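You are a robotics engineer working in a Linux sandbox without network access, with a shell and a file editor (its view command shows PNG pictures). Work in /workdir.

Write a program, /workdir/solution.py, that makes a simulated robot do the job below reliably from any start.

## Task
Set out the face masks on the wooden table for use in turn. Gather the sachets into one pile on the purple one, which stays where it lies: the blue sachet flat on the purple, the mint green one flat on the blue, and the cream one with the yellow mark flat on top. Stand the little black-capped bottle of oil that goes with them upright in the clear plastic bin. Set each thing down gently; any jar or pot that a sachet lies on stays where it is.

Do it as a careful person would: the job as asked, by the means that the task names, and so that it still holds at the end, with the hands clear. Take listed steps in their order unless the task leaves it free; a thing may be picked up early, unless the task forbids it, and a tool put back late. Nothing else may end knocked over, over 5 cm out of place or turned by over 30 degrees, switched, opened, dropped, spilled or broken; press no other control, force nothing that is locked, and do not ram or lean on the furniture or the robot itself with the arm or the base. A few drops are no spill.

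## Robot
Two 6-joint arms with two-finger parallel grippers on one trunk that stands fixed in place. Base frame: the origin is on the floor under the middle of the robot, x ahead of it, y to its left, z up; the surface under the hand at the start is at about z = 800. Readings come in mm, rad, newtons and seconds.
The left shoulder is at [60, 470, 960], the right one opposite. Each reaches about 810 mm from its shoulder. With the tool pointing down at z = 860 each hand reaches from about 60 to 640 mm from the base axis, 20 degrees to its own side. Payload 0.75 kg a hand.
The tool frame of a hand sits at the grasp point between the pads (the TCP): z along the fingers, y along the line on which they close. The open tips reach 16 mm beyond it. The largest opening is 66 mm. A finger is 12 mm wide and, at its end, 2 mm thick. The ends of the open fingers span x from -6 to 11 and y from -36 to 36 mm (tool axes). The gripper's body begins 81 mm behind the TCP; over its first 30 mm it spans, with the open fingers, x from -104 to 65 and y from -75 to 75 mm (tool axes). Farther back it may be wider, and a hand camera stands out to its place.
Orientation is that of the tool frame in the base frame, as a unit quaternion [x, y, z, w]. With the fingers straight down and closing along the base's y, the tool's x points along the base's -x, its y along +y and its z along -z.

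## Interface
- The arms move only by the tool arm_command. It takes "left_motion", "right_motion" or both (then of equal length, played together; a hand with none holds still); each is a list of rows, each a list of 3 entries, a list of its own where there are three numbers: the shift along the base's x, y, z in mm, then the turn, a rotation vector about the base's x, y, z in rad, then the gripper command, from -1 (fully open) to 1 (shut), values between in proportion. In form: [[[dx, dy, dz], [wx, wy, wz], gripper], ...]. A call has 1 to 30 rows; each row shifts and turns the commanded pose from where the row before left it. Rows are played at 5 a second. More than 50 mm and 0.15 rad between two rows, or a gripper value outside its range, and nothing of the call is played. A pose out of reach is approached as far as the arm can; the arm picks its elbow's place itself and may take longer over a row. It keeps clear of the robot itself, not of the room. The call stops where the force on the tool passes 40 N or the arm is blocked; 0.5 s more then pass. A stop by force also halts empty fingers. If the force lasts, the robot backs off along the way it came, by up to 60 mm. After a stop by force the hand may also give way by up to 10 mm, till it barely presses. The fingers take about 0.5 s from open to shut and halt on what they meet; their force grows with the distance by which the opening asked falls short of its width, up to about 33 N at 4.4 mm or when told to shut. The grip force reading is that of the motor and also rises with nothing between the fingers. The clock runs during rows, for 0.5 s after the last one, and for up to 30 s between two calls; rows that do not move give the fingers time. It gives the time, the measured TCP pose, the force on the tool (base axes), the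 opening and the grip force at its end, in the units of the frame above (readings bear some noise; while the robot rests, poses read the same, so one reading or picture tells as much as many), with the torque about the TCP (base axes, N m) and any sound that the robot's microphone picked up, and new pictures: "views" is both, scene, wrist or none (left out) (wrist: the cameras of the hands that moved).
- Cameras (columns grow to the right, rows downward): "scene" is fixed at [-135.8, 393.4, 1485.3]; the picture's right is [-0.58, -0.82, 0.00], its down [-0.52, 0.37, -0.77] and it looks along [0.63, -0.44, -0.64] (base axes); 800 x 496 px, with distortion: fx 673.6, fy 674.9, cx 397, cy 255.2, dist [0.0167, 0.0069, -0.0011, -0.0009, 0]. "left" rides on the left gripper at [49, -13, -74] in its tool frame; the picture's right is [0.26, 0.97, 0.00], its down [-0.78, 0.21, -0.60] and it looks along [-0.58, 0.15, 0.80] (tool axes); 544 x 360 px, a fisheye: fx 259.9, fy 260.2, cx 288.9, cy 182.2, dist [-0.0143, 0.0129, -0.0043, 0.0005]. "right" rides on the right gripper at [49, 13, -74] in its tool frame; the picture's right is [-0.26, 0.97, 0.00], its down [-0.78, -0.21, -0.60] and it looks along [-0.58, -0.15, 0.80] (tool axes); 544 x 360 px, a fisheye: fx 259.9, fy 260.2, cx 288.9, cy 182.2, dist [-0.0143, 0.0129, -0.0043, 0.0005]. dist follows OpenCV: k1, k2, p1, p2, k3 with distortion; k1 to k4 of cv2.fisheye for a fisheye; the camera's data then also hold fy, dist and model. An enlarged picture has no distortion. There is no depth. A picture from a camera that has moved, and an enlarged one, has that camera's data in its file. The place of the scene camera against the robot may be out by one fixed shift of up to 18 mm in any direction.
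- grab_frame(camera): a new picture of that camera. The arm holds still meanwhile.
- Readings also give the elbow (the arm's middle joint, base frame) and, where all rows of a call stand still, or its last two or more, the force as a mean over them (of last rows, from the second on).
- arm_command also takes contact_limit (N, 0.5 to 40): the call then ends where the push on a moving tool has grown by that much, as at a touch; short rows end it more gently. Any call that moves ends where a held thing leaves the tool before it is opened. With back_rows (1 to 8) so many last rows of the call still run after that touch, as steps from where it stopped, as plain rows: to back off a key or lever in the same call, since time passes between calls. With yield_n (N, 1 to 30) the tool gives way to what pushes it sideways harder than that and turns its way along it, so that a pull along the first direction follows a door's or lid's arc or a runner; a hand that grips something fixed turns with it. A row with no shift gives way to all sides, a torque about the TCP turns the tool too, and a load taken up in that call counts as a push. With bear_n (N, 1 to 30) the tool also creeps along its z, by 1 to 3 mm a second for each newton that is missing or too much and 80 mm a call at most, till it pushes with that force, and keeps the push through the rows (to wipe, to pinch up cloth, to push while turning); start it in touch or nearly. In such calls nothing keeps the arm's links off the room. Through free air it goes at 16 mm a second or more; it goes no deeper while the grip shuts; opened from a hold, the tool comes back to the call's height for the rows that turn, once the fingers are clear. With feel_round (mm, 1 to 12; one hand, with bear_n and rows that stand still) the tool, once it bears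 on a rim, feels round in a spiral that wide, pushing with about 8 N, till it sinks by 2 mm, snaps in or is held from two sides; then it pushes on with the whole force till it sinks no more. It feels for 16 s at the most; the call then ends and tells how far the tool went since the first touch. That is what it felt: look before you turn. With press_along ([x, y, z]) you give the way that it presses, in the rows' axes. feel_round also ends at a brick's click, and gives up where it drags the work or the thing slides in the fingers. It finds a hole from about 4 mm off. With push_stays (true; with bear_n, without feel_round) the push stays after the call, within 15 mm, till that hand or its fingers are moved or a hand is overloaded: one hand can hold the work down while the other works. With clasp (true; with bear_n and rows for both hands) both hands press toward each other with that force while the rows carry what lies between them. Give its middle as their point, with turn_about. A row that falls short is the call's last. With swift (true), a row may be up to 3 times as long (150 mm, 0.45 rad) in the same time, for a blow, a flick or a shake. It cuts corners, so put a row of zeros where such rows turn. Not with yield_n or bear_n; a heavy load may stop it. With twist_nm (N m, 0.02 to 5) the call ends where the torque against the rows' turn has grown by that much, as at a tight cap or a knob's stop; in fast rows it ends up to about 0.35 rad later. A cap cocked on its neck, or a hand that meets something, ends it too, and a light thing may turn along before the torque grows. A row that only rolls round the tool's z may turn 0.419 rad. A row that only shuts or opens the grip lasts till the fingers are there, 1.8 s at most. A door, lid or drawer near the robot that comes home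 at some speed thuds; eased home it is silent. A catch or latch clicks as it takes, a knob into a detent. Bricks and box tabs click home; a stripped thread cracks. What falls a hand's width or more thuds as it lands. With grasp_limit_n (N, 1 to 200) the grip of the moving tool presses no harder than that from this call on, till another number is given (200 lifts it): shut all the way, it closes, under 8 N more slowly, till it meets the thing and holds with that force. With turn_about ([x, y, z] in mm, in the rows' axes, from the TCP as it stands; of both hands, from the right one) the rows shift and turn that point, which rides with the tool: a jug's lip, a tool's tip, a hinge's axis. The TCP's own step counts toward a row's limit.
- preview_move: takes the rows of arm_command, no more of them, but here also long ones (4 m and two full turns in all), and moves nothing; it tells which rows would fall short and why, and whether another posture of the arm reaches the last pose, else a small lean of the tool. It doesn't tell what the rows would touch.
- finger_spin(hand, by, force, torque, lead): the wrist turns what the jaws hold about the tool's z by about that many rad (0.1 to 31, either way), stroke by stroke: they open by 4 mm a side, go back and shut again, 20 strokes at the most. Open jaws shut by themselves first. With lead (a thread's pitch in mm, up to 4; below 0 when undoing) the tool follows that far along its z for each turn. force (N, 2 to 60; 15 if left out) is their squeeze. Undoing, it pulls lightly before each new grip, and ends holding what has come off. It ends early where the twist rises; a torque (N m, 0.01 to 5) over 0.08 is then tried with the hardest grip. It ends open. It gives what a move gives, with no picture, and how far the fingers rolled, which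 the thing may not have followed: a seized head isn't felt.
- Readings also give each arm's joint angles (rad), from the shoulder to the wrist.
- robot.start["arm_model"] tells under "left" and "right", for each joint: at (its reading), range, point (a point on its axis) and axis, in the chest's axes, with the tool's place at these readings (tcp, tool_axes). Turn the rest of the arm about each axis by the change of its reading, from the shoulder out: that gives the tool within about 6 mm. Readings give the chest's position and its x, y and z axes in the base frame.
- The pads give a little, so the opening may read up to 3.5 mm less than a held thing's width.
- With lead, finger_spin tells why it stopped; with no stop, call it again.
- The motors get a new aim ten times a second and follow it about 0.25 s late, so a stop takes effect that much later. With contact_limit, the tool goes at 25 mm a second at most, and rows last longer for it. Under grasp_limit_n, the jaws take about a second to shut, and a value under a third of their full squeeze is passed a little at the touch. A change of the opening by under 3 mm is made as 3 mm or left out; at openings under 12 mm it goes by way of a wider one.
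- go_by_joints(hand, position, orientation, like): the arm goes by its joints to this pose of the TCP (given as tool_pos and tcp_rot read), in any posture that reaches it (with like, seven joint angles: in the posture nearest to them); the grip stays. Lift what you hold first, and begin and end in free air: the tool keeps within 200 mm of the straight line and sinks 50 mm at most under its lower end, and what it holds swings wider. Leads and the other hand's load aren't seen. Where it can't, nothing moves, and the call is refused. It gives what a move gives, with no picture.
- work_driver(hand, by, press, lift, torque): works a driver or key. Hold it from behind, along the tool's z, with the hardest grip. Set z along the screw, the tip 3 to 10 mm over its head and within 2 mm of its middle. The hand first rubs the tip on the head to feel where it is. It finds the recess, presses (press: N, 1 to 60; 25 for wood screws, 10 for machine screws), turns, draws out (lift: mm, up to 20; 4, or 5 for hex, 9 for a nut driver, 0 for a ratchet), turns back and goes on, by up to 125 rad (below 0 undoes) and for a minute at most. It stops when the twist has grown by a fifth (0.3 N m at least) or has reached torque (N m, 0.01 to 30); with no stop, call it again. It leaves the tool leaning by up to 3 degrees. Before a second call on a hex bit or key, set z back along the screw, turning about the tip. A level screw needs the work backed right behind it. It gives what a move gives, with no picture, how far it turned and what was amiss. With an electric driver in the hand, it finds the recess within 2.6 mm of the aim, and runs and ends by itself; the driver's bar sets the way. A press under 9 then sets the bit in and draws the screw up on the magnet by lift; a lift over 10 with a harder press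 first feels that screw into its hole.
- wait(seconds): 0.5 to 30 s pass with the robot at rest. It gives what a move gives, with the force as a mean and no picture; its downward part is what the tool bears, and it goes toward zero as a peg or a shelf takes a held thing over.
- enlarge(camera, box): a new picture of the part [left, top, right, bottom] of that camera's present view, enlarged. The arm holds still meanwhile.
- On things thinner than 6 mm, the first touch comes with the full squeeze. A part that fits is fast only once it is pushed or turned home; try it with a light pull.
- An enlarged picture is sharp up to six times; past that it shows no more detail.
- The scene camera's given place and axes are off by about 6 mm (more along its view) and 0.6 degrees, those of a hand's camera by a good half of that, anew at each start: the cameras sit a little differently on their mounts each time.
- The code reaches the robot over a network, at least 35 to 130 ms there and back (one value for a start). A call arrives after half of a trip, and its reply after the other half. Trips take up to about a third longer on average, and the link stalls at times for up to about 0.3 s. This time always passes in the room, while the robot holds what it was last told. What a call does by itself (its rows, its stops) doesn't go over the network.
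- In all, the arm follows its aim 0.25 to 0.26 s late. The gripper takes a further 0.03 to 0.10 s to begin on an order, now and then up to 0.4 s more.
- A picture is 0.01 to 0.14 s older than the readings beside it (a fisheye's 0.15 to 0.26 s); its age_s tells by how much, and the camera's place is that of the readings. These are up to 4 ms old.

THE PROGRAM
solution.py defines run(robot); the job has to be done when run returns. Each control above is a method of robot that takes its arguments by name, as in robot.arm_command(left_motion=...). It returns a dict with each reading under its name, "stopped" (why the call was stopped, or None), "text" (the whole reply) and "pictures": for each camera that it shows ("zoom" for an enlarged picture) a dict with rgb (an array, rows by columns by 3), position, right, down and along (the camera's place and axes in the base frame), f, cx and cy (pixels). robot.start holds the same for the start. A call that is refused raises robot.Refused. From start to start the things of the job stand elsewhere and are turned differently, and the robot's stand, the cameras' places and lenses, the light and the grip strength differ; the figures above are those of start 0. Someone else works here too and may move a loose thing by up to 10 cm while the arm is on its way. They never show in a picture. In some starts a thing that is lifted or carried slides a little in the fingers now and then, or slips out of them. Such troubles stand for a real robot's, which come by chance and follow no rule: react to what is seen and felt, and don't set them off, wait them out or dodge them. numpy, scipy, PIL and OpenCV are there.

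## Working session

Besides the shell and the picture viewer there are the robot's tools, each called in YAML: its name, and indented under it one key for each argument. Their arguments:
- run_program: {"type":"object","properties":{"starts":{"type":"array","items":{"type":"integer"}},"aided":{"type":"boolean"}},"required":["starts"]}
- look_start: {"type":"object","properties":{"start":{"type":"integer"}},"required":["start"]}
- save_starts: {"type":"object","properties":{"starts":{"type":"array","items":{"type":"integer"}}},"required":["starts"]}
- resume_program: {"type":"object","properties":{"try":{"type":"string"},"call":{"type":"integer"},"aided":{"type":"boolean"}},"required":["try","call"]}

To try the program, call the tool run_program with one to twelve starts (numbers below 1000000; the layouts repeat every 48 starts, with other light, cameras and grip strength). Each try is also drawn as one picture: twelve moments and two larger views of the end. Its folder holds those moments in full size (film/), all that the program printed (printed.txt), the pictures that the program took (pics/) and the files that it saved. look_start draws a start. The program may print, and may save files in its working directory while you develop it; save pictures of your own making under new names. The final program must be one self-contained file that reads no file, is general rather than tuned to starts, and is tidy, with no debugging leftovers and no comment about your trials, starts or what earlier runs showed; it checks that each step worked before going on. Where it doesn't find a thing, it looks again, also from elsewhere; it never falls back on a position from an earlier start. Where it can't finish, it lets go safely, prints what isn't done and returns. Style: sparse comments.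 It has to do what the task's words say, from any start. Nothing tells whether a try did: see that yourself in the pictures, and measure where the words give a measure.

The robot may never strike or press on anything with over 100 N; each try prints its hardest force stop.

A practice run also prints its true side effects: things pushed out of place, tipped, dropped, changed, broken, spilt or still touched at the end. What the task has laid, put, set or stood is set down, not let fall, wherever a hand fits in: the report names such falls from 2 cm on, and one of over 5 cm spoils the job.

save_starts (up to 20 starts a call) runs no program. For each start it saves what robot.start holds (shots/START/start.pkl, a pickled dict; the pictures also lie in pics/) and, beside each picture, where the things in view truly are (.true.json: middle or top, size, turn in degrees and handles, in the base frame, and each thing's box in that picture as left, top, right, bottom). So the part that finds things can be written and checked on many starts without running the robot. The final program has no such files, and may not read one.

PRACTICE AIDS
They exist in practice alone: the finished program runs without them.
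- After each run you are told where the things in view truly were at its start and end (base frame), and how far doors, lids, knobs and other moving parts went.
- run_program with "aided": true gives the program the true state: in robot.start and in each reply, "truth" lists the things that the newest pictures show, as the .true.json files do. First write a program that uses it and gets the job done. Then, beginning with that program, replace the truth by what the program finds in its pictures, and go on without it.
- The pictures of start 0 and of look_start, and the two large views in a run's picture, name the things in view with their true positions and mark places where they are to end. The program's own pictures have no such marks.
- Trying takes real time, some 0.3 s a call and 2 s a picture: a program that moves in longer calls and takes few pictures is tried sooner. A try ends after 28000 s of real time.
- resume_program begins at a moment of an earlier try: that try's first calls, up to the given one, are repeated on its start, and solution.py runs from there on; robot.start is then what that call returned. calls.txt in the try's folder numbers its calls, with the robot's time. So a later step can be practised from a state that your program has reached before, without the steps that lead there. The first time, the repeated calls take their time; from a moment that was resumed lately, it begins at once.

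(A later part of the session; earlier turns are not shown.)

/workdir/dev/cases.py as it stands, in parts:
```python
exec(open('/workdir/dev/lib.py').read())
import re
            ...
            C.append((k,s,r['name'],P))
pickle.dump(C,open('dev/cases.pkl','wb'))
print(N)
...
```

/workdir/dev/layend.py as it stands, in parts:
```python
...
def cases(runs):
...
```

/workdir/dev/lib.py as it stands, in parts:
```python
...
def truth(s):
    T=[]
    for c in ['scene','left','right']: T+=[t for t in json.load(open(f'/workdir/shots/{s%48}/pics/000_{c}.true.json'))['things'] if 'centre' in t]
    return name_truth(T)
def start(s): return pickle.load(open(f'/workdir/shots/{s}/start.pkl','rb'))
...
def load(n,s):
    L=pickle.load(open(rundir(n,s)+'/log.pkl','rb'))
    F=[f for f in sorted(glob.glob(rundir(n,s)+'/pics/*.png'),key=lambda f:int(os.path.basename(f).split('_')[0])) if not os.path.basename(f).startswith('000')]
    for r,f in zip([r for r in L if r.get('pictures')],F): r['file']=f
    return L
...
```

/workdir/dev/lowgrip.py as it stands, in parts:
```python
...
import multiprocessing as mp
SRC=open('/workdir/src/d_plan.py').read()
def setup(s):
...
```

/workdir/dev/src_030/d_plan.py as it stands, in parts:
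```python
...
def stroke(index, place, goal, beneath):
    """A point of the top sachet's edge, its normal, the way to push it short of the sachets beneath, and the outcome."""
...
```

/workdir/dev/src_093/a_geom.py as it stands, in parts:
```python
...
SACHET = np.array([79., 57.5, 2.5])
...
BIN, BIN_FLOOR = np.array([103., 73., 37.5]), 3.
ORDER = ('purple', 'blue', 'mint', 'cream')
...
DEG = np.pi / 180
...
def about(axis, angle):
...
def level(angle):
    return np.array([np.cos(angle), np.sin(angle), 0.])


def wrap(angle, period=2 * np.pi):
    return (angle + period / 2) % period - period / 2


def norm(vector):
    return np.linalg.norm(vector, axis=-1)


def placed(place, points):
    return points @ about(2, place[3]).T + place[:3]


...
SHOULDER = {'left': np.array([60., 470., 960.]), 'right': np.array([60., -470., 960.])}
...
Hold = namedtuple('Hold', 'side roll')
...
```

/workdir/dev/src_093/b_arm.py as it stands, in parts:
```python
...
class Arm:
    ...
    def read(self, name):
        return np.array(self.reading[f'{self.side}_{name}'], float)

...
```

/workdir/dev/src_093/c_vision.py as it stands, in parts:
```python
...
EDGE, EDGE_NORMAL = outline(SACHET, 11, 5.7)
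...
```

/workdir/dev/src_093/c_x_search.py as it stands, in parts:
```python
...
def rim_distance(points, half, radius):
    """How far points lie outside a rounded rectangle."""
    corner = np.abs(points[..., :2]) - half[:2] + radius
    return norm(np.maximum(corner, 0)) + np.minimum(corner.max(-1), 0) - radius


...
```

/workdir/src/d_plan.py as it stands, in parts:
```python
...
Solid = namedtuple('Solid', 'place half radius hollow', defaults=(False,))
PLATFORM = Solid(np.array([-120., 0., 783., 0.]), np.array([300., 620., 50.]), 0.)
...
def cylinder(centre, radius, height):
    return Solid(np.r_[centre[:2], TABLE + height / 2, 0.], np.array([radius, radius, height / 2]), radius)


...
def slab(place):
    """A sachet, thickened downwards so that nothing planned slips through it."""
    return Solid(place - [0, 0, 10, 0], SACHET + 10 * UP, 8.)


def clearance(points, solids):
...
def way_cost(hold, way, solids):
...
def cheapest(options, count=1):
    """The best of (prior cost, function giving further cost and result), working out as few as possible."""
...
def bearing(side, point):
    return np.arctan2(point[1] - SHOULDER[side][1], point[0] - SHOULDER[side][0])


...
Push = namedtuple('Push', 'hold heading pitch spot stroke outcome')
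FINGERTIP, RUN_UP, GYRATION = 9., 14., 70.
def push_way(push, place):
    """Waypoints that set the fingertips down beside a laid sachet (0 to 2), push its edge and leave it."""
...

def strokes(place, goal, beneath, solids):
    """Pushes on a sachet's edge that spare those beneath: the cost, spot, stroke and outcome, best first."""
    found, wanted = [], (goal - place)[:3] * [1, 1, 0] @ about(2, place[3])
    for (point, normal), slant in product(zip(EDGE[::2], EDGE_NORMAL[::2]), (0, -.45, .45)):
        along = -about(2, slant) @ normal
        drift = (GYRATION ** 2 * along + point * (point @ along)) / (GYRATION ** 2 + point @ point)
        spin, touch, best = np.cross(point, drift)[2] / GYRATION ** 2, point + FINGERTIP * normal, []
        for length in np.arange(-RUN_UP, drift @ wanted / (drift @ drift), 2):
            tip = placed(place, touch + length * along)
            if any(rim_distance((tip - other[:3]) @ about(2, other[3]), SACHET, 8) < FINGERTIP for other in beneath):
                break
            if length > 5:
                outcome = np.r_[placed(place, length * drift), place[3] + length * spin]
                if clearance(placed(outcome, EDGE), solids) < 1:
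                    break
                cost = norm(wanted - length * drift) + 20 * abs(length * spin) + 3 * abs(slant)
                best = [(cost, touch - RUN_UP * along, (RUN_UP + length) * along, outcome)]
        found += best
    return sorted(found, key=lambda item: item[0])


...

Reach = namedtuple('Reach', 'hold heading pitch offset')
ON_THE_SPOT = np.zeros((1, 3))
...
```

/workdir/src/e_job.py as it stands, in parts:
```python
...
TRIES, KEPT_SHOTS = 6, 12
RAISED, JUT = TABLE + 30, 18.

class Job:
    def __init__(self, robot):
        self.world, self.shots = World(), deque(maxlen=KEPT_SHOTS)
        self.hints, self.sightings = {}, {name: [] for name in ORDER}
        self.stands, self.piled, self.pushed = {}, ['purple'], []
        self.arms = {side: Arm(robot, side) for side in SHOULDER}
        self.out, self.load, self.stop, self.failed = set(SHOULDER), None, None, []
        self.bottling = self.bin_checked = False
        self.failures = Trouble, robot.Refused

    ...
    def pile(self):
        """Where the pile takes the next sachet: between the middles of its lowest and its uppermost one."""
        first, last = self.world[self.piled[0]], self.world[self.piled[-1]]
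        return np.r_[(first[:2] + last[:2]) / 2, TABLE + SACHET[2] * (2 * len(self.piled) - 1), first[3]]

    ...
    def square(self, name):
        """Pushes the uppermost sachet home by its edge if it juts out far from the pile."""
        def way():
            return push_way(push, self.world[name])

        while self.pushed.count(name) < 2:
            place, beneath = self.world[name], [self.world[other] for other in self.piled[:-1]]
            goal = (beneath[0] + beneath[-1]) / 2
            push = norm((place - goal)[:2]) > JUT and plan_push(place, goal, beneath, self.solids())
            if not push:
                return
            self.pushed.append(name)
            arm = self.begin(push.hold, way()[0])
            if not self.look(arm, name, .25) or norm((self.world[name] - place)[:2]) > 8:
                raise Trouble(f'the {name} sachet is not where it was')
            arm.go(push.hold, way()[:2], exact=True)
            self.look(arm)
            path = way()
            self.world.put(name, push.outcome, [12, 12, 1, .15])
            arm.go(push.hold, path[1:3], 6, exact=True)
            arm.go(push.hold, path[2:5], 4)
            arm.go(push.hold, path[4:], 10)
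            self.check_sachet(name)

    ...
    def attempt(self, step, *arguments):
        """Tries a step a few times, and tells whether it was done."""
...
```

run_program:
  starts: [582,588,596,606,615,618,622,864]
  aided: true

```text
start 582: the program ran to its end; ended at 262 s after 135 calls; force stops 0; side effects: none; picture: runs/098_start582/film.png
truly, at the start (base frame, mm): oil dropper bottle middle [400.0, 124.0, 840.0], turned -90.0 degrees; clear organiser bin top [517.0, -167.0, 803.0], turned 3.0 degrees; face mask sachet middle [370.0, -16.0, 897.0], turned -90.0 degrees; face mask sachet middle [535.0, 188.0, 802.0], turned 83.0 degrees; face mask sachet middle [580.0, 334.0, 855.0], turned -90.0 degrees; face mask sachet middle [380.0, 264.0, 855.0], turned -90.0 degrees; cotton bud pot middle [370.0, -16.0, 847.0], turned -90.0 degrees; lid middle [400.0, 124.0, 874.0], turned -90.0 degrees; clear organiser bin middle [517.0, -167.0, 837.0], turned 3.0 degrees; clay mask jar middle [380.0, 264.0, 825.0], turned -90.0 degrees
truly, at the end (base frame, mm): oil dropper bottle middle [400.0, 124.0, 840.0], turned -90.0 degrees; clear organiser bin top [517.0, -167.0, 803.0], turned 3.0 degrees; face mask sachet middle [532.0, 178.0, 807.0]; face mask sachet middle [535.0, 188.0, 802.0], turned 83.0 degrees; face mask sachet middle [541.0, 182.0, 811.0]; face mask sachet middle [535.0, 189.0, 815.0]; lid middle [380.0, 264.0, 848.0], turned -90.0 degrees; clay mask jar middle [380.0, 264.0, 825.0], turned -90.0 degrees; lid middle [580.0, 333.0, 848.0], turned -90.0 degrees; dial middle [-50.0, -720.0, 868.0], turned to 0.0 degrees (shut 0.0, open 355.0)
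truly, parts that move: dial turns from 0 (shut) to 355 (open) degrees: 0 at the start, 0 to 0 on the way, 0 at the end
views 5
bl ld f0 p20 w1.8/0 >+39 p57/58 s0 o12 (0 4 t2) 
mi lu f114 p20 w1.8/0 w1.8/1 >-71 p38/39 s0 o12 (0 3 t12) 
 PUSH off [15.  1.] [(535, 188, 802), (537, 178, 807), (551, 184, 811)] ('l', 'h-30 p59 len14 dir-143', array([1., 2.])) #84 (0 -3 t10) 
 AFTER [ 9. -1.] [(535, 188, 802), (532, 178, 807), (540, 182, 811)] #96 
cr lu f90 p20 w1.5/0 w2.0/0 >-71 p38/68 s0 (-4 0 t-2) Done: the sachets are piled and the bottle stands in the bin.
M236

start 588: the program ran to its end; ended at 278 s after 143 calls; force stops 0; side effects: none; picture: runs/098_start588/film.png
truly, at the start (base frame, mm): oil dropper bottle middle [400.0, -8.0, 840.0], turned -90.0 degrees; clear organiser bin top [521.0, -216.0, 803.0], turned -11.0 degrees; face mask sachet middle [370.0, -148.0, 897.0], turned -90.0 degrees; face mask sachet middle [520.0, 44.0, 802.0], turned 174.0 degrees; face mask sachet middle [580.0, 202.0, 855.0], turned -90.0 degrees; face mask sachet middle [380.0, 132.0, 855.0], turned -90.0 degrees; cotton bud pot middle [370.0, -148.0, 847.0], turned -90.0 degrees; clay mask jar middle [380.0, 132.0, 825.0], turned -90.0 degrees; lid middle [400.0, -8.0, 874.0], turned -90.0 degrees; face cream jar middle [580.0, 202.0, 825.0], turned -90.0 degrees; clear organiser bin middle [521.0, -216.0, 837.0], turned -11.0 degrees
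truly, at the end (base frame, mm): oil dropper bottle middle [400.0, -8.0, 840.0], turned -90.0 degrees; clear organiser bin top [521.0, -216.0, 803.0], turned -11.0 degrees; face mask sachet middle [543.0, 39.0, 807.0]; face mask sachet middle [515.0, 41.0, 802.0], turned 178.0 degrees; face mask sachet middle [534.0, 32.0, 811.0]; face mask sachet middle [535.0, 34.0, 814.0]
views 5
bl ru f90 p20 w1.9/0 w1.9/1 >+47 p47/48 s0 o20 (-1 -9 t-6) 
 PUSH off [26. -7.] [(520, 44, 802), (547, 37, 807)] None #53 
mi lu f90 p20 w1.4/1 w1.4/0 >-2 p57/58 s20 (10 -4 t-1) 
 PUSH off [10. -4.] [(520, 44, 802), (555, 40, 806), (544, 36, 811)] ('l', 'h-41 p50 len13 dir-167', array([ 1., -2.])) #93 (0 -7 t9) 
 AFTER [ 0. -7.] [(515, 41, 802), (543, 39, 807), (534, 34, 811)] #107 
cr lu f90 p20 w1.4/0 w1.7/0 >-23 p57/58 s0 (9 0 t-1) Done: the sachets are piled and the bottle stands in the bin.
M241

start 596: the program ran to its end; ended at 270 s after 151 calls; force stops 0; side effects: none; picture: runs/098_start596/film.png
truly, at the start (base frame, mm): oil dropper bottle middle [344.0, -10.0, 840.0], turned -90.0 degrees; clear organiser bin top [506.0, -200.0, 803.0], turned 69.0 degrees; face mask sachet middle [314.0, -150.0, 897.0], turned -90.0 degrees; face mask sachet middle [546.0, 29.0, 802.0], turned -33.0 degrees; face mask sachet middle [524.0, 200.0, 855.0], turned -90.0 degrees; face mask sachet middle [324.0, 130.0, 855.0], turned -90.0 degrees; cotton bud pot middle [314.0, -150.0, 847.0], turned -90.0 degrees; lid middle [344.0, -10.0, 874.0], turned -90.0 degrees; clay mask jar middle [324.0, 130.0, 825.0], turned -90.0 degrees; clear organiser bin middle [506.0, -200.0, 837.0], turned 69.0 degrees; face cream jar middle [524.0, 200.0, 825.0], turned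 -90.0 degrees
truly, at the end (base frame, mm): oil dropper bottle middle [344.0, -10.0, 840.0], turned -90.0 degrees; clear organiser bin top [506.0, -200.0, 803.0], turned 69.0 degrees; face mask sachet middle [555.0, 26.0, 807.0]; face mask sachet middle [546.0, 29.0, 802.0], turned -33.0 degrees; face mask sachet middle [548.0, 18.0, 811.0]; face mask sachet middle [545.0, 22.0, 815.0]; dial middle [-50.0, -720.0, 868.0], turned to 0.0 degrees (shut 0.0, open 355.0)
truly, parts that move: dial turns from 0 (shut) to 355 (open) degrees: 0 at the start, 0 to 0 on the way, 0 at the end
views 7
bl ru f90 p20 w1.6/1 ~43 w1.6/1 >+25 p47/48 s0 (5 0 t4) 
mi lu f90 p20 w0.8/0 w2.0/0 >-51 p57/58 s0 (0 -6 t-1) 
cr lu f90 p20 w1.2/0 w1.2/1 T0.26 >-22 p47/48 s0 (-3 -2 t-1) Done: the sachets are piled and the bottle stands in the bin.
M241

start 606: the program ran to its end; ended at 253 s after 131 calls; force stops 0; side effects: none; picture: runs/098_start606/film.png
truly, at the start (base frame, mm): oil dropper bottle middle [343.0, -10.0, 840.0], turned -90.0 degrees; clear organiser bin top [486.0, -213.0, 803.0], turned 97.0 degrees; face mask sachet middle [313.0, -150.0, 897.0], turned -90.0 degrees; face mask sachet middle [531.0, -26.0, 802.0], turned 76.0 degrees; face mask sachet middle [523.0, 200.0, 855.0], turned -90.0 degrees; face mask sachet middle [323.0, 130.0, 855.0], turned -90.0 degrees; lid middle [343.0, -10.0, 874.0], turned -90.0 degrees; cotton bud pot middle [313.0, -150.0, 847.0], turned -90.0 degrees; clay mask jar middle [323.0, 130.0, 825.0], turned -90.0 degrees; clear organiser bin middle [486.0, -213.0, 837.0], turned 97.0 degrees; face cream jar middle [523.0, 200.0, 825.0], turned -90.0 degrees
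truly, at the end (base frame, mm): oil dropper bottle middle [343.0, -10.0, 840.0], turned -90.0 degrees; clear organiser bin top [486.0, -213.0, 803.0], turned 97.0 degrees; face mask sachet middle [536.0, -18.0, 807.0]; face mask sachet middle [531.0, -26.0, 802.0], turned 76.0 degrees; face mask sachet middle [533.0, -18.0, 811.0]; face mask sachet middle [531.0, -20.0, 815.0]
views 7
bl ru f90 p20 w1.4/1 w1.2/1 >+12 p57/58 s0 (7 6 t2) 
mi lu f90 p20 w1.5/1 w1.4/1 >-66 p38/39 s0 (-1 0 t3) 
cr lu f90 p20 w2.0/0 w1.9/1 >-66 p38/39 s0 (-5 0 t-1) Done: the sachets are piled and the bottle stands in the bin.
M241

start 615: the program ran to its end; ended at 323 s after 166 calls; force stops 0; side effects: none; picture: runs/098_start615/film.png
truly, at the start (base frame, mm): oil dropper bottle middle [348.0, -10.0, 840.0], turned -90.0 degrees; clear organiser bin top [517.0, -160.0, 803.0], turned -95.0 degrees; face mask sachet middle [318.0, -150.0, 897.0], turned -90.0 degrees; face mask sachet middle [556.0, 58.0, 802.0], turned 127.0 degrees; face mask sachet middle [528.0, 200.0, 855.0], turned -90.0 degrees; face mask sachet middle [328.0, 130.0, 855.0], turned -90.0 degrees; cotton bud pot middle [318.0, -150.0, 847.0], turned -90.0 degrees; lid middle [348.0, -10.0, 874.0], turned -90.0 degrees; clay mask jar middle [328.0, 130.0, 825.0], turned -90.0 degrees; clear organiser bin middle [517.0, -160.0, 837.0], turned -95.0 degrees
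truly, at the end (base frame, mm): oil dropper bottle middle [348.0, -10.0, 840.0], turned -90.0 degrees; clear organiser bin top [517.0, -160.0, 803.0], turned -95.0 degrees; face mask sachet middle [545.0, 79.0, 806.0]; face mask sachet middle [556.0, 58.0, 802.0], turned 127.0 degrees; face mask sachet middle [554.0, 74.0, 811.0]; face mask sachet middle [552.0, 71.0, 815.0]; dial middle [-50.0, -720.0, 868.0], turned to 0.0 degrees (shut 0.0, open 355.0)
truly, parts that move: dial turns from 0 (shut) to 355 (open) degrees: 0 at the start, 0 to 0 on the way, 0 at the end
views 9
bl ru f90 p20 w2.0/2 w1.7/3 ~55 >+36 p47/48 s20 o12 (0 5 t7) 
 PUSH off [-14.  -1.] [(556, 58, 802), (541, 57, 806)] ('r', 'h67 p59 len18 dir-24', array([-2.,  3.])) #73 (16 20 t17) 
 PUSH off [-10.  21.] [(556, 58, 802), (545, 79, 806)] None #87 
 AFTER [-10.  21.] [(556, 58, 802), (545, 79, 806)] #87 
mi lu f90 p20 w1.7/1 w2.0/3 ~111 >-49 p57/58 s0 (-2 4 t2) 
cr lu f90 p20 w2.0/1 w1.7/1 >-50 p57/58 s0 (-8 2 t1) Done: the sachets are piled and the bottle stands in the bin.
M244

start 618: the program ran to its end; ended at 233 s after 136 calls; force stops 0; side effects: none; picture: runs/098_start618/film.png
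truly, at the start (base frame, mm): oil dropper bottle middle [400.0, 155.0, 840.0], turned -90.0 degrees; clear organiser bin top [517.0, -124.0, 803.0], turned 86.0 degrees; face mask sachet middle [370.0, 15.0, 897.0], turned -90.0 degrees; face mask sachet middle [618.0, 98.0, 802.0], turned -87.0 degrees; face mask sachet middle [580.0, 365.0, 855.0], turned -90.0 degrees; face mask sachet middle [380.0, 295.0, 855.0], turned -90.0 degrees; cotton bud pot middle [370.0, 15.0, 847.0], turned -90.0 degrees; lid middle [400.0, 155.0, 874.0], turned -90.0 degrees; clay mask jar middle [380.0, 295.0, 825.0], turned -90.0 degrees; clear organiser bin middle [517.0, -124.0, 837.0], turned 86.0 degrees; face cream jar middle [580.0, 365.0, 825.0], turned -90.0 degrees
truly, at the end (base frame, mm): oil dropper bottle middle [400.0, 155.0, 840.0], turned -90.0 degrees; clear organiser bin top [517.0, -124.0, 803.0], turned 86.0 degrees; face mask sachet middle [612.0, 101.0, 807.0]; face mask sachet middle [618.0, 98.0, 802.0], turned -87.0 degrees; face mask sachet middle [614.0, 101.0, 811.0]; face mask sachet middle [618.0, 102.0, 815.0]; lid middle [380.0, 295.0, 848.0], turned -90.0 degrees; clay mask jar middle [380.0, 295.0, 825.0], turned -90.0 degrees; lid middle [580.0, 365.0, 848.0], turned -90.0 degrees; face cream jar middle [580.0, 365.0, 825.0], turned -90.0 degrees; dial middle [-50.0, -720.0, 868.0], turned to 0.0 degrees (shut 0.0, open 355.0)
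truly, parts that move: dial turns from 0 (shut) to 355 (open) degrees: 0 at the start, 0 to 0 on the way, 0 at the end
views 6
bl lu f102 p20 w1.9/3 w1.9/1 >-65 p38/39 s0 (-5 -4 t1) 
mi lu f90 p20 w2.1/0 w2.1/0 >-74 p38/39 s0 (-4 -2 t-1) 
cr lu f90 p20 w1.5/1 w1.7/0 >-74 p38/39 s0 (-3 3 t2) Done: the sachets are piled and the bottle stands in the bin.
M239

start 622: the program ran to its end; ended at 311 s after 163 calls; force stops 0; side effects: none; picture: runs/098_start622/film.png
truly, at the start (base frame, mm): oil dropper bottle middle [400.0, 101.0, 840.0], turned -90.0 degrees; clear organiser bin top [501.0, -153.0, 803.0], turned 3.0 degrees; face mask sachet middle [370.0, -39.0, 897.0], turned -90.0 degrees; face mask sachet middle [578.0, 159.0, 802.0], turned -180.0 degrees; face mask sachet middle [580.0, 311.0, 855.0], turned -90.0 degrees; face mask sachet middle [380.0, 241.0, 855.0], turned -90.0 degrees; cotton bud pot middle [370.0, -39.0, 847.0], turned -90.0 degrees; lid middle [400.0, 101.0, 874.0], turned -90.0 degrees; clay mask jar middle [380.0, 241.0, 825.0], turned -90.0 degrees; clear organiser bin middle [501.0, -153.0, 837.0], turned 3.0 degrees; face cream jar middle [580.0, 311.0, 825.0], turned -90.0 degrees
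truly, at the end (base frame, mm): oil dropper bottle middle [400.0, 101.0, 840.0], turned -90.0 degrees; clear organiser bin top [501.0, -153.0, 803.0], turned 3.0 degrees; face mask sachet middle [573.0, 162.0, 802.0], turned 180.0 degrees; face mask sachet middle [583.0, 151.0, 811.0]; face mask sachet middle [578.0, 157.0, 815.0]; lid middle [380.0, 241.0, 848.0], turned -90.0 degrees; clay mask jar middle [380.0, 241.0, 825.0], turned -90.0 degrees; lid middle [580.0, 310.0, 848.0], turned -90.0 degrees; dial middle [-50.0, -720.0, 868.0], turned to 0.0 degrees (shut 0.0, open 355.0)
truly, parts that move: dial turns from 0 (shut) to 355 (open) degrees: 0 at the start, 0 to 0 on the way, 0 at the end
views 5
bl lu f102 p20 w1.6/0 w2.0/0 >-1 p57/58 s0 o20 (10 -4 t7) 
 PUSH off [ 23. -18.] [(578, 159, 802), (602, 140, 806)] ('l', 'h-31 p50 len24 dir179', array([ 2., -7.])) #55 (-2 4 t9) 
 PUSH off [ 12. -10.] [(573, 162, 802), (585, 148, 807)] ('l', 'h-31 p50 len12 dir-178', array([ 1., -6.])) #71 (-9 6 t12) 
 AFTER [ 5. -8.] [(573, 162, 802), (578, 150, 807)] #87 
mi lu f90 p20 w1.8/1 w1.6/0 >-11 p57/58 s0 (7 -5 t-1) 
cr lu f90 p20 w1.2/0 w1.2/1 >-1 p57/58 s0 (-1 2 t1) Done: the sachets are piled and the bottle stands in the bin.
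M241

start 864: the program ran to its end; ended at 288 s after 147 calls; force stops 0; side effects: none; picture: runs/098_start864/film.png
truly, at the start (base frame, mm): oil dropper bottle middle [400.0, 64.0, 840.0], turned -90.0 degrees; clear organiser bin top [521.0, -115.0, 803.0], turned -176.0 degrees; face mask sachet middle [370.0, -76.0, 897.0], turned -90.0 degrees; face mask sachet middle [520.0, 162.0, 802.0], turned 96.0 degrees; face mask sachet middle [580.0, 274.0, 855.0], turned -90.0 degrees; face mask sachet middle [380.0, 204.0, 855.0], turned -90.0 degrees; cotton bud pot middle [370.0, -76.0, 847.0], turned -90.0 degrees; lid middle [400.0, 64.0, 874.0], turned -90.0 degrees; clear organiser bin middle [521.0, -115.0, 837.0], turned -176.0 degrees; clay mask jar middle [380.0, 204.0, 825.0], turned -90.0 degrees
truly, at the end (base frame, mm): oil dropper bottle middle [400.0, 64.0, 840.0], turned -90.0 degrees; clear organiser bin top [521.0, -115.0, 803.0], turned -176.0 degrees; face mask sachet middle [505.0, 161.0, 807.0]; face mask sachet middle [520.0, 162.0, 802.0], turned 95.0 degrees; face mask sachet middle [526.0, 160.0, 811.0]; face mask sachet middle [523.0, 167.0, 815.0]; lid middle [380.0, 204.0, 848.0], turned -90.0 degrees
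views 5
bl ld f0 p20 w1.8/0 Tnan >+46 p57/68 s45 o26 (2 5 t2) 
 PUSH off [  8. -20.] [(520, 162, 802), (528, 142, 807)] ('l', 'h-35 p72 len20 dir147', array([ 1., -1.])) #52 (8 20 t1) 
 AFTER [ 1. -4.] [(520, 162, 802), (521, 158, 807)] #64 
mi lu f114 p20 w2.1/3 w1.5/0 >-64 p47/48 s0 o26 (0 -2 t9) 
 PUSH off [24. -1.] [(520, 162, 802), (521, 157, 807), (545, 159, 811)] ('l', 'h-33 p59 len26 dir-136', array([0., 1.])) #99 (-9 -18 t5) 
 AFTER [5. 1.] [(520, 162, 802), (505, 161, 807), (526, 160, 811)] #111 
cr lu f102 p20 w2.1/3 w2.1/3 >-74 p38/68 s0 (-8 6 t1) Done: the sachets are piled and the bottle stands in the bin.
M240
```

```bash
cd /workdir && cp dev/final_093.py solution.py
```

```text
(no output)
```

```bash
cd /workdir && cat > /tmp/p.py <<'E'
s=open('src/d_plan.py').read()
a=s.index("def strokes("); b=s.index("Reach = namedtuple('Reach',")
s=s[:a]+'''def strokes(place, base, solids):
    """Pushes on a sachet's edge that stop short of the one beneath: the cost, spot, stroke and outcome, best first."""
    found, wanted = [], (base - place)[:3] * [1, 1, 0] @ about(2, place[3])
    for (point, normal), slant in product(zip(EDGE[::2], EDGE_NORMAL[::2]), (0, -.45, .45)):
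        along = -about(2, slant) @ normal
        drift = (GYRATION ** 2 * along + point * (point @ along)) / (GYRATION ** 2 + point @ point)
        spin, touch, best = np.cross(point, drift)[2] / GYRATION ** 2, point + FINGERTIP * normal, []
        for length in np.arange(-RUN_UP, drift @ wanted / (drift @ drift), 2):
            tip = placed(place, touch + length * along)
            if rim_distance((tip - base[:3]) @ about(2, base[3]), SACHET, 8) < FINGERTIP:
                break
            if length > 8 and drift @ along > .8:
                outcome = np.r_[placed(place, length * drift), place[3] + length * spin]
                if clearance(placed(outcome, EDGE), solids) < 1:
                    break
                cost = norm(wanted - length * drift) + 40 * abs(length * spin) + 3 * abs(slant)
                best = [(cost, touch - RUN_UP * along, (RUN_UP + length) * along, outcome)]
        found += best
    return sorted(found, key=lambda item: item[0])


def plan_push(place, base, solids):
    """A push that brings a laid sachet nearer to the middle of the one beneath, if one is worth the trouble."""
    def work_out(push):
        return way_cost(push.hold, push_way(push, place), solids) / 2, push

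    options = []
    for (cost, *stroke), side, roll, aside, pitch in product(
            strokes(place, base, solids)[:10], SHOULDER, (90, -90), range(-60, 61, 20), (85, 72, 60, 50, 40)):
        push = Push(Hold(side, roll * DEG), bearing(side, place) + aside * DEG, pitch * DEG, *stroke)
        options.append((cost + abs(aside) / 30 + (85 - pitch) / 12, partial(work_out, push)))
    found = cheapest(options)
    return found[0][1] if found and found[0][0] < norm((base - place)[:2]) + 3 else None


'''+s[b:]
open('src/d_plan.py','w').write(s)
def sub(f,a,b):
    s=open(f).read(); assert s.count(a)==1,(f,a,s.count(a)); open(f,'w').write(s.replace(a,b))
sub('src/e_job.py','''        """Pushes the uppermost sachet home by its edge if it juts out far from the pile."""''','''        """Pushes the first sachet home by its edge if it juts out far; a later one would drag others along."""''')
sub('src/e_job.py','''        while self.pushed.count(name) < 2:
            place, beneath = self.world[name], [self.world[other] for other in self.piled[:-1]]
            goal = (beneath[0] + beneath[-1]) / 2
            push = norm((place - goal)[:2]) > JUT and plan_push(place, goal, beneath, self.solids())
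            if not push:
                return
            self.pushed.append(name)
''','''        while len(self.piled) == 2 and self.pushes < 2:
            place, base = self.world[name], self.world['purple']
            push = norm((place - base)[:2]) > JUT and plan_push(place, base, self.solids())
            if not push:
                return
            self.pushes += 1
''')
sub('src/e_job.py',"self.stands, self.piled, self.pushed = {}, ['purple'], []","self.stands, self.piled, self.pushes = {}, ['purple'], 0")
sub('src/e_job.py',"TABLE + 30, 18.","TABLE + 30, 22.")
E
python /tmp/p.py
cat > dev/tpush.py <<'E'
exec(open('/workdir/dev/lib.py').read())
for k,s,n,P in pickle.load(open('dev/cases.pkl','rb')):
    j=ORDER.index(n); goal=P['purple']; o=norm((P[n]-goal)[:2])
    if o<22 or j>1: continue
    W=truth(s)
    solids=[PLATFORM,cylinder(P['bottle'],16,83),Solid(P['bin'],BIN,16.)]+[slab(W[q]) for q in ORDER[j+1:]]+[cylinder(W[q],37,W[q][2]-802.5) for q in ORDER[1:]]
    t=time.time(); f=plan_push(P[n],goal,solids)
    print(k,s%48,n,'off',round(o),'|',f and (f.hold.side,round(f.pitch/DEG),round(norm(f.stroke)-RUN_UP),'left',round(norm((f.outcome-goal)[:2])),'cost',round(way_cost(f.hold,push_way(f,P[n]),solids))),'%.1fs'%(time.time()-t))
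E
python dev/tpush.py
cat > dev/spy_push.py <<'E'


def _tr():
    return sorted({tuple(map(int,t['centre'])) for t in TAP.truth or [] if t['name']=='face mask sachet' and 'centre' in t and t['centre'][2]<830},key=lambda c:c[2])
_pp=plan_push
def plan_push(place,goal,*a):
    r=_pp(place,goal,*a)
    print('\n PUSH off',(place-goal)[:2].round(),_tr(),r and (r.hold.side[0],'h%d p%d len%d dir%d'%(r.heading/DEG,r.pitch/DEG,norm(r.stroke)-RUN_UP,wrap(np.arctan2(*r.stroke[1::-1])+place[3]-r.heading)/DEG),(r.outcome-goal)[:2].round()),'#%d'%TAP.n,end=' '); return r
_sq=Job.square
def _square(self,name):
    n=self.pushes; _sq(self,name)
    if self.pushes>n: print('\n AFTER',(self.world[name]-self.world['purple'])[:2].round(),_tr(),'#%d'%TAP.n,end=' ')
Job.square=_square
Job.do=lambda self: [self.attempt(self.survey),self.attempt(self.stack,'blue')][:0]
E
cat > dev/miss_blue.py <<'E'


# lays the blue sachet wrong on purpose
_plan_sachet=plan_sachet
def plan_sachet(place,stand,pile,a,b,failed):
    rng=np.random.default_rng(int(abs(TAP.start['left_ft_force'][0]*1000+TAP.start['left_tool_pos'][0]*100)))
    best=None
    for _ in range(3):
        wrong=pile+np.r_[rng.uniform(30,52)*level(rng.uniform(0,2*np.pi)),0]
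        if clearance(placed(wrong,EDGE),b)<4: continue
        try: g,l=_plan_sachet(place,stand,wrong,a,b,failed)
        except Trouble: continue
        return g,l._replace(offset=l.offset+(wrong-pile)[:3])
    return _plan_sachet(place,stand,pile,a,b,failed)
E
dev/mk.sh dev/spy.py dev/spy_push.py dev/miss_blue.py
```

```text
47 45 blue off 31 | ('left', 50, 24, 'left', 9, 'cost', 3) 0.5s
50 4 blue off 37 | None 0.5s
50 10 blue off 27 | ('left', 50, 22, 'left', 15, 'cost', 13) 0.5s
50 41 blue off 25 | ('right', 72, 24, 'left', 3, 'cost', 0) 0.1s
56 0 blue off 41 | ('left', 50, 34, 'left', 9, 'cost', 0) 0.2s
59 46 blue off 28 | ('left', 50, 24, 'left', 5, 'cost', 7) 0.2s
60 32 blue off 28 | None 0.5s
60 46 blue off 25 | ('left', 50, 20, 'left', 5, 'cost', 5) 0.2s
60 0 blue off 42 | ('left', 50, 34, 'left', 9, 'cost', 0) 0.2s
61 39 blue off 24 | ('left', 85, 14, 'left', 12, 'cost', 6) 0.3s
61 1 blue off 28 | ('left', 72, 26, 'left', 2, 'cost', 4) 0.6s
61 46 blue off 28 | ('left', 50, 22, 'left', 7, 'cost', 4) 0.2s
62 41 blue off 22 | ('right', 72, 22, 'left', 1, 'cost', 0) 0.1s
69 0 blue off 26 | ('left', 60, 20, 'left', 7, 'cost', 0) 0.1s
69 20 blue off 24 | ('left', 85, 26, 'left', 6, 'cost', 0) 0.0s
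70 0 blue off 26 | ('left', 72, 26, 'left', 2, 'cost', 8) 0.3s
70 0 blue off 24 | ('left', 72, 24, 'left', 1, 'cost', 7) 0.2s
70 0 blue off 36 | ('left', 50, 28, 'left', 8, 'cost', 0) 0.1s
70 0 blue off 26 | ('left', 60, 24, 'left', 3, 'cost', 5) 0.2s
70 0 blue off 33 | ('left', 60, 32, 'left', 6, 'cost', 0) 0.4s
70 0 blue off 35 | ('left', 50, 34, 'left', 2, 'cost', 0) 0.1s
71 0 blue off 27 | ('left', 72, 26, 'left', 1, 'cost', 10) 0.3s
71 0 blue off 27 | ('left', 60, 24, 'left', 3, 'cost', 4) 0.3s
71 0 blue off 25 | ('left', 60, 24, 'left', 2, 'cost', 0) 0.2s
88 11 blue off 23 | ('left', 85, 22, 'left', 1, 'cost', 4) 0.2s
```

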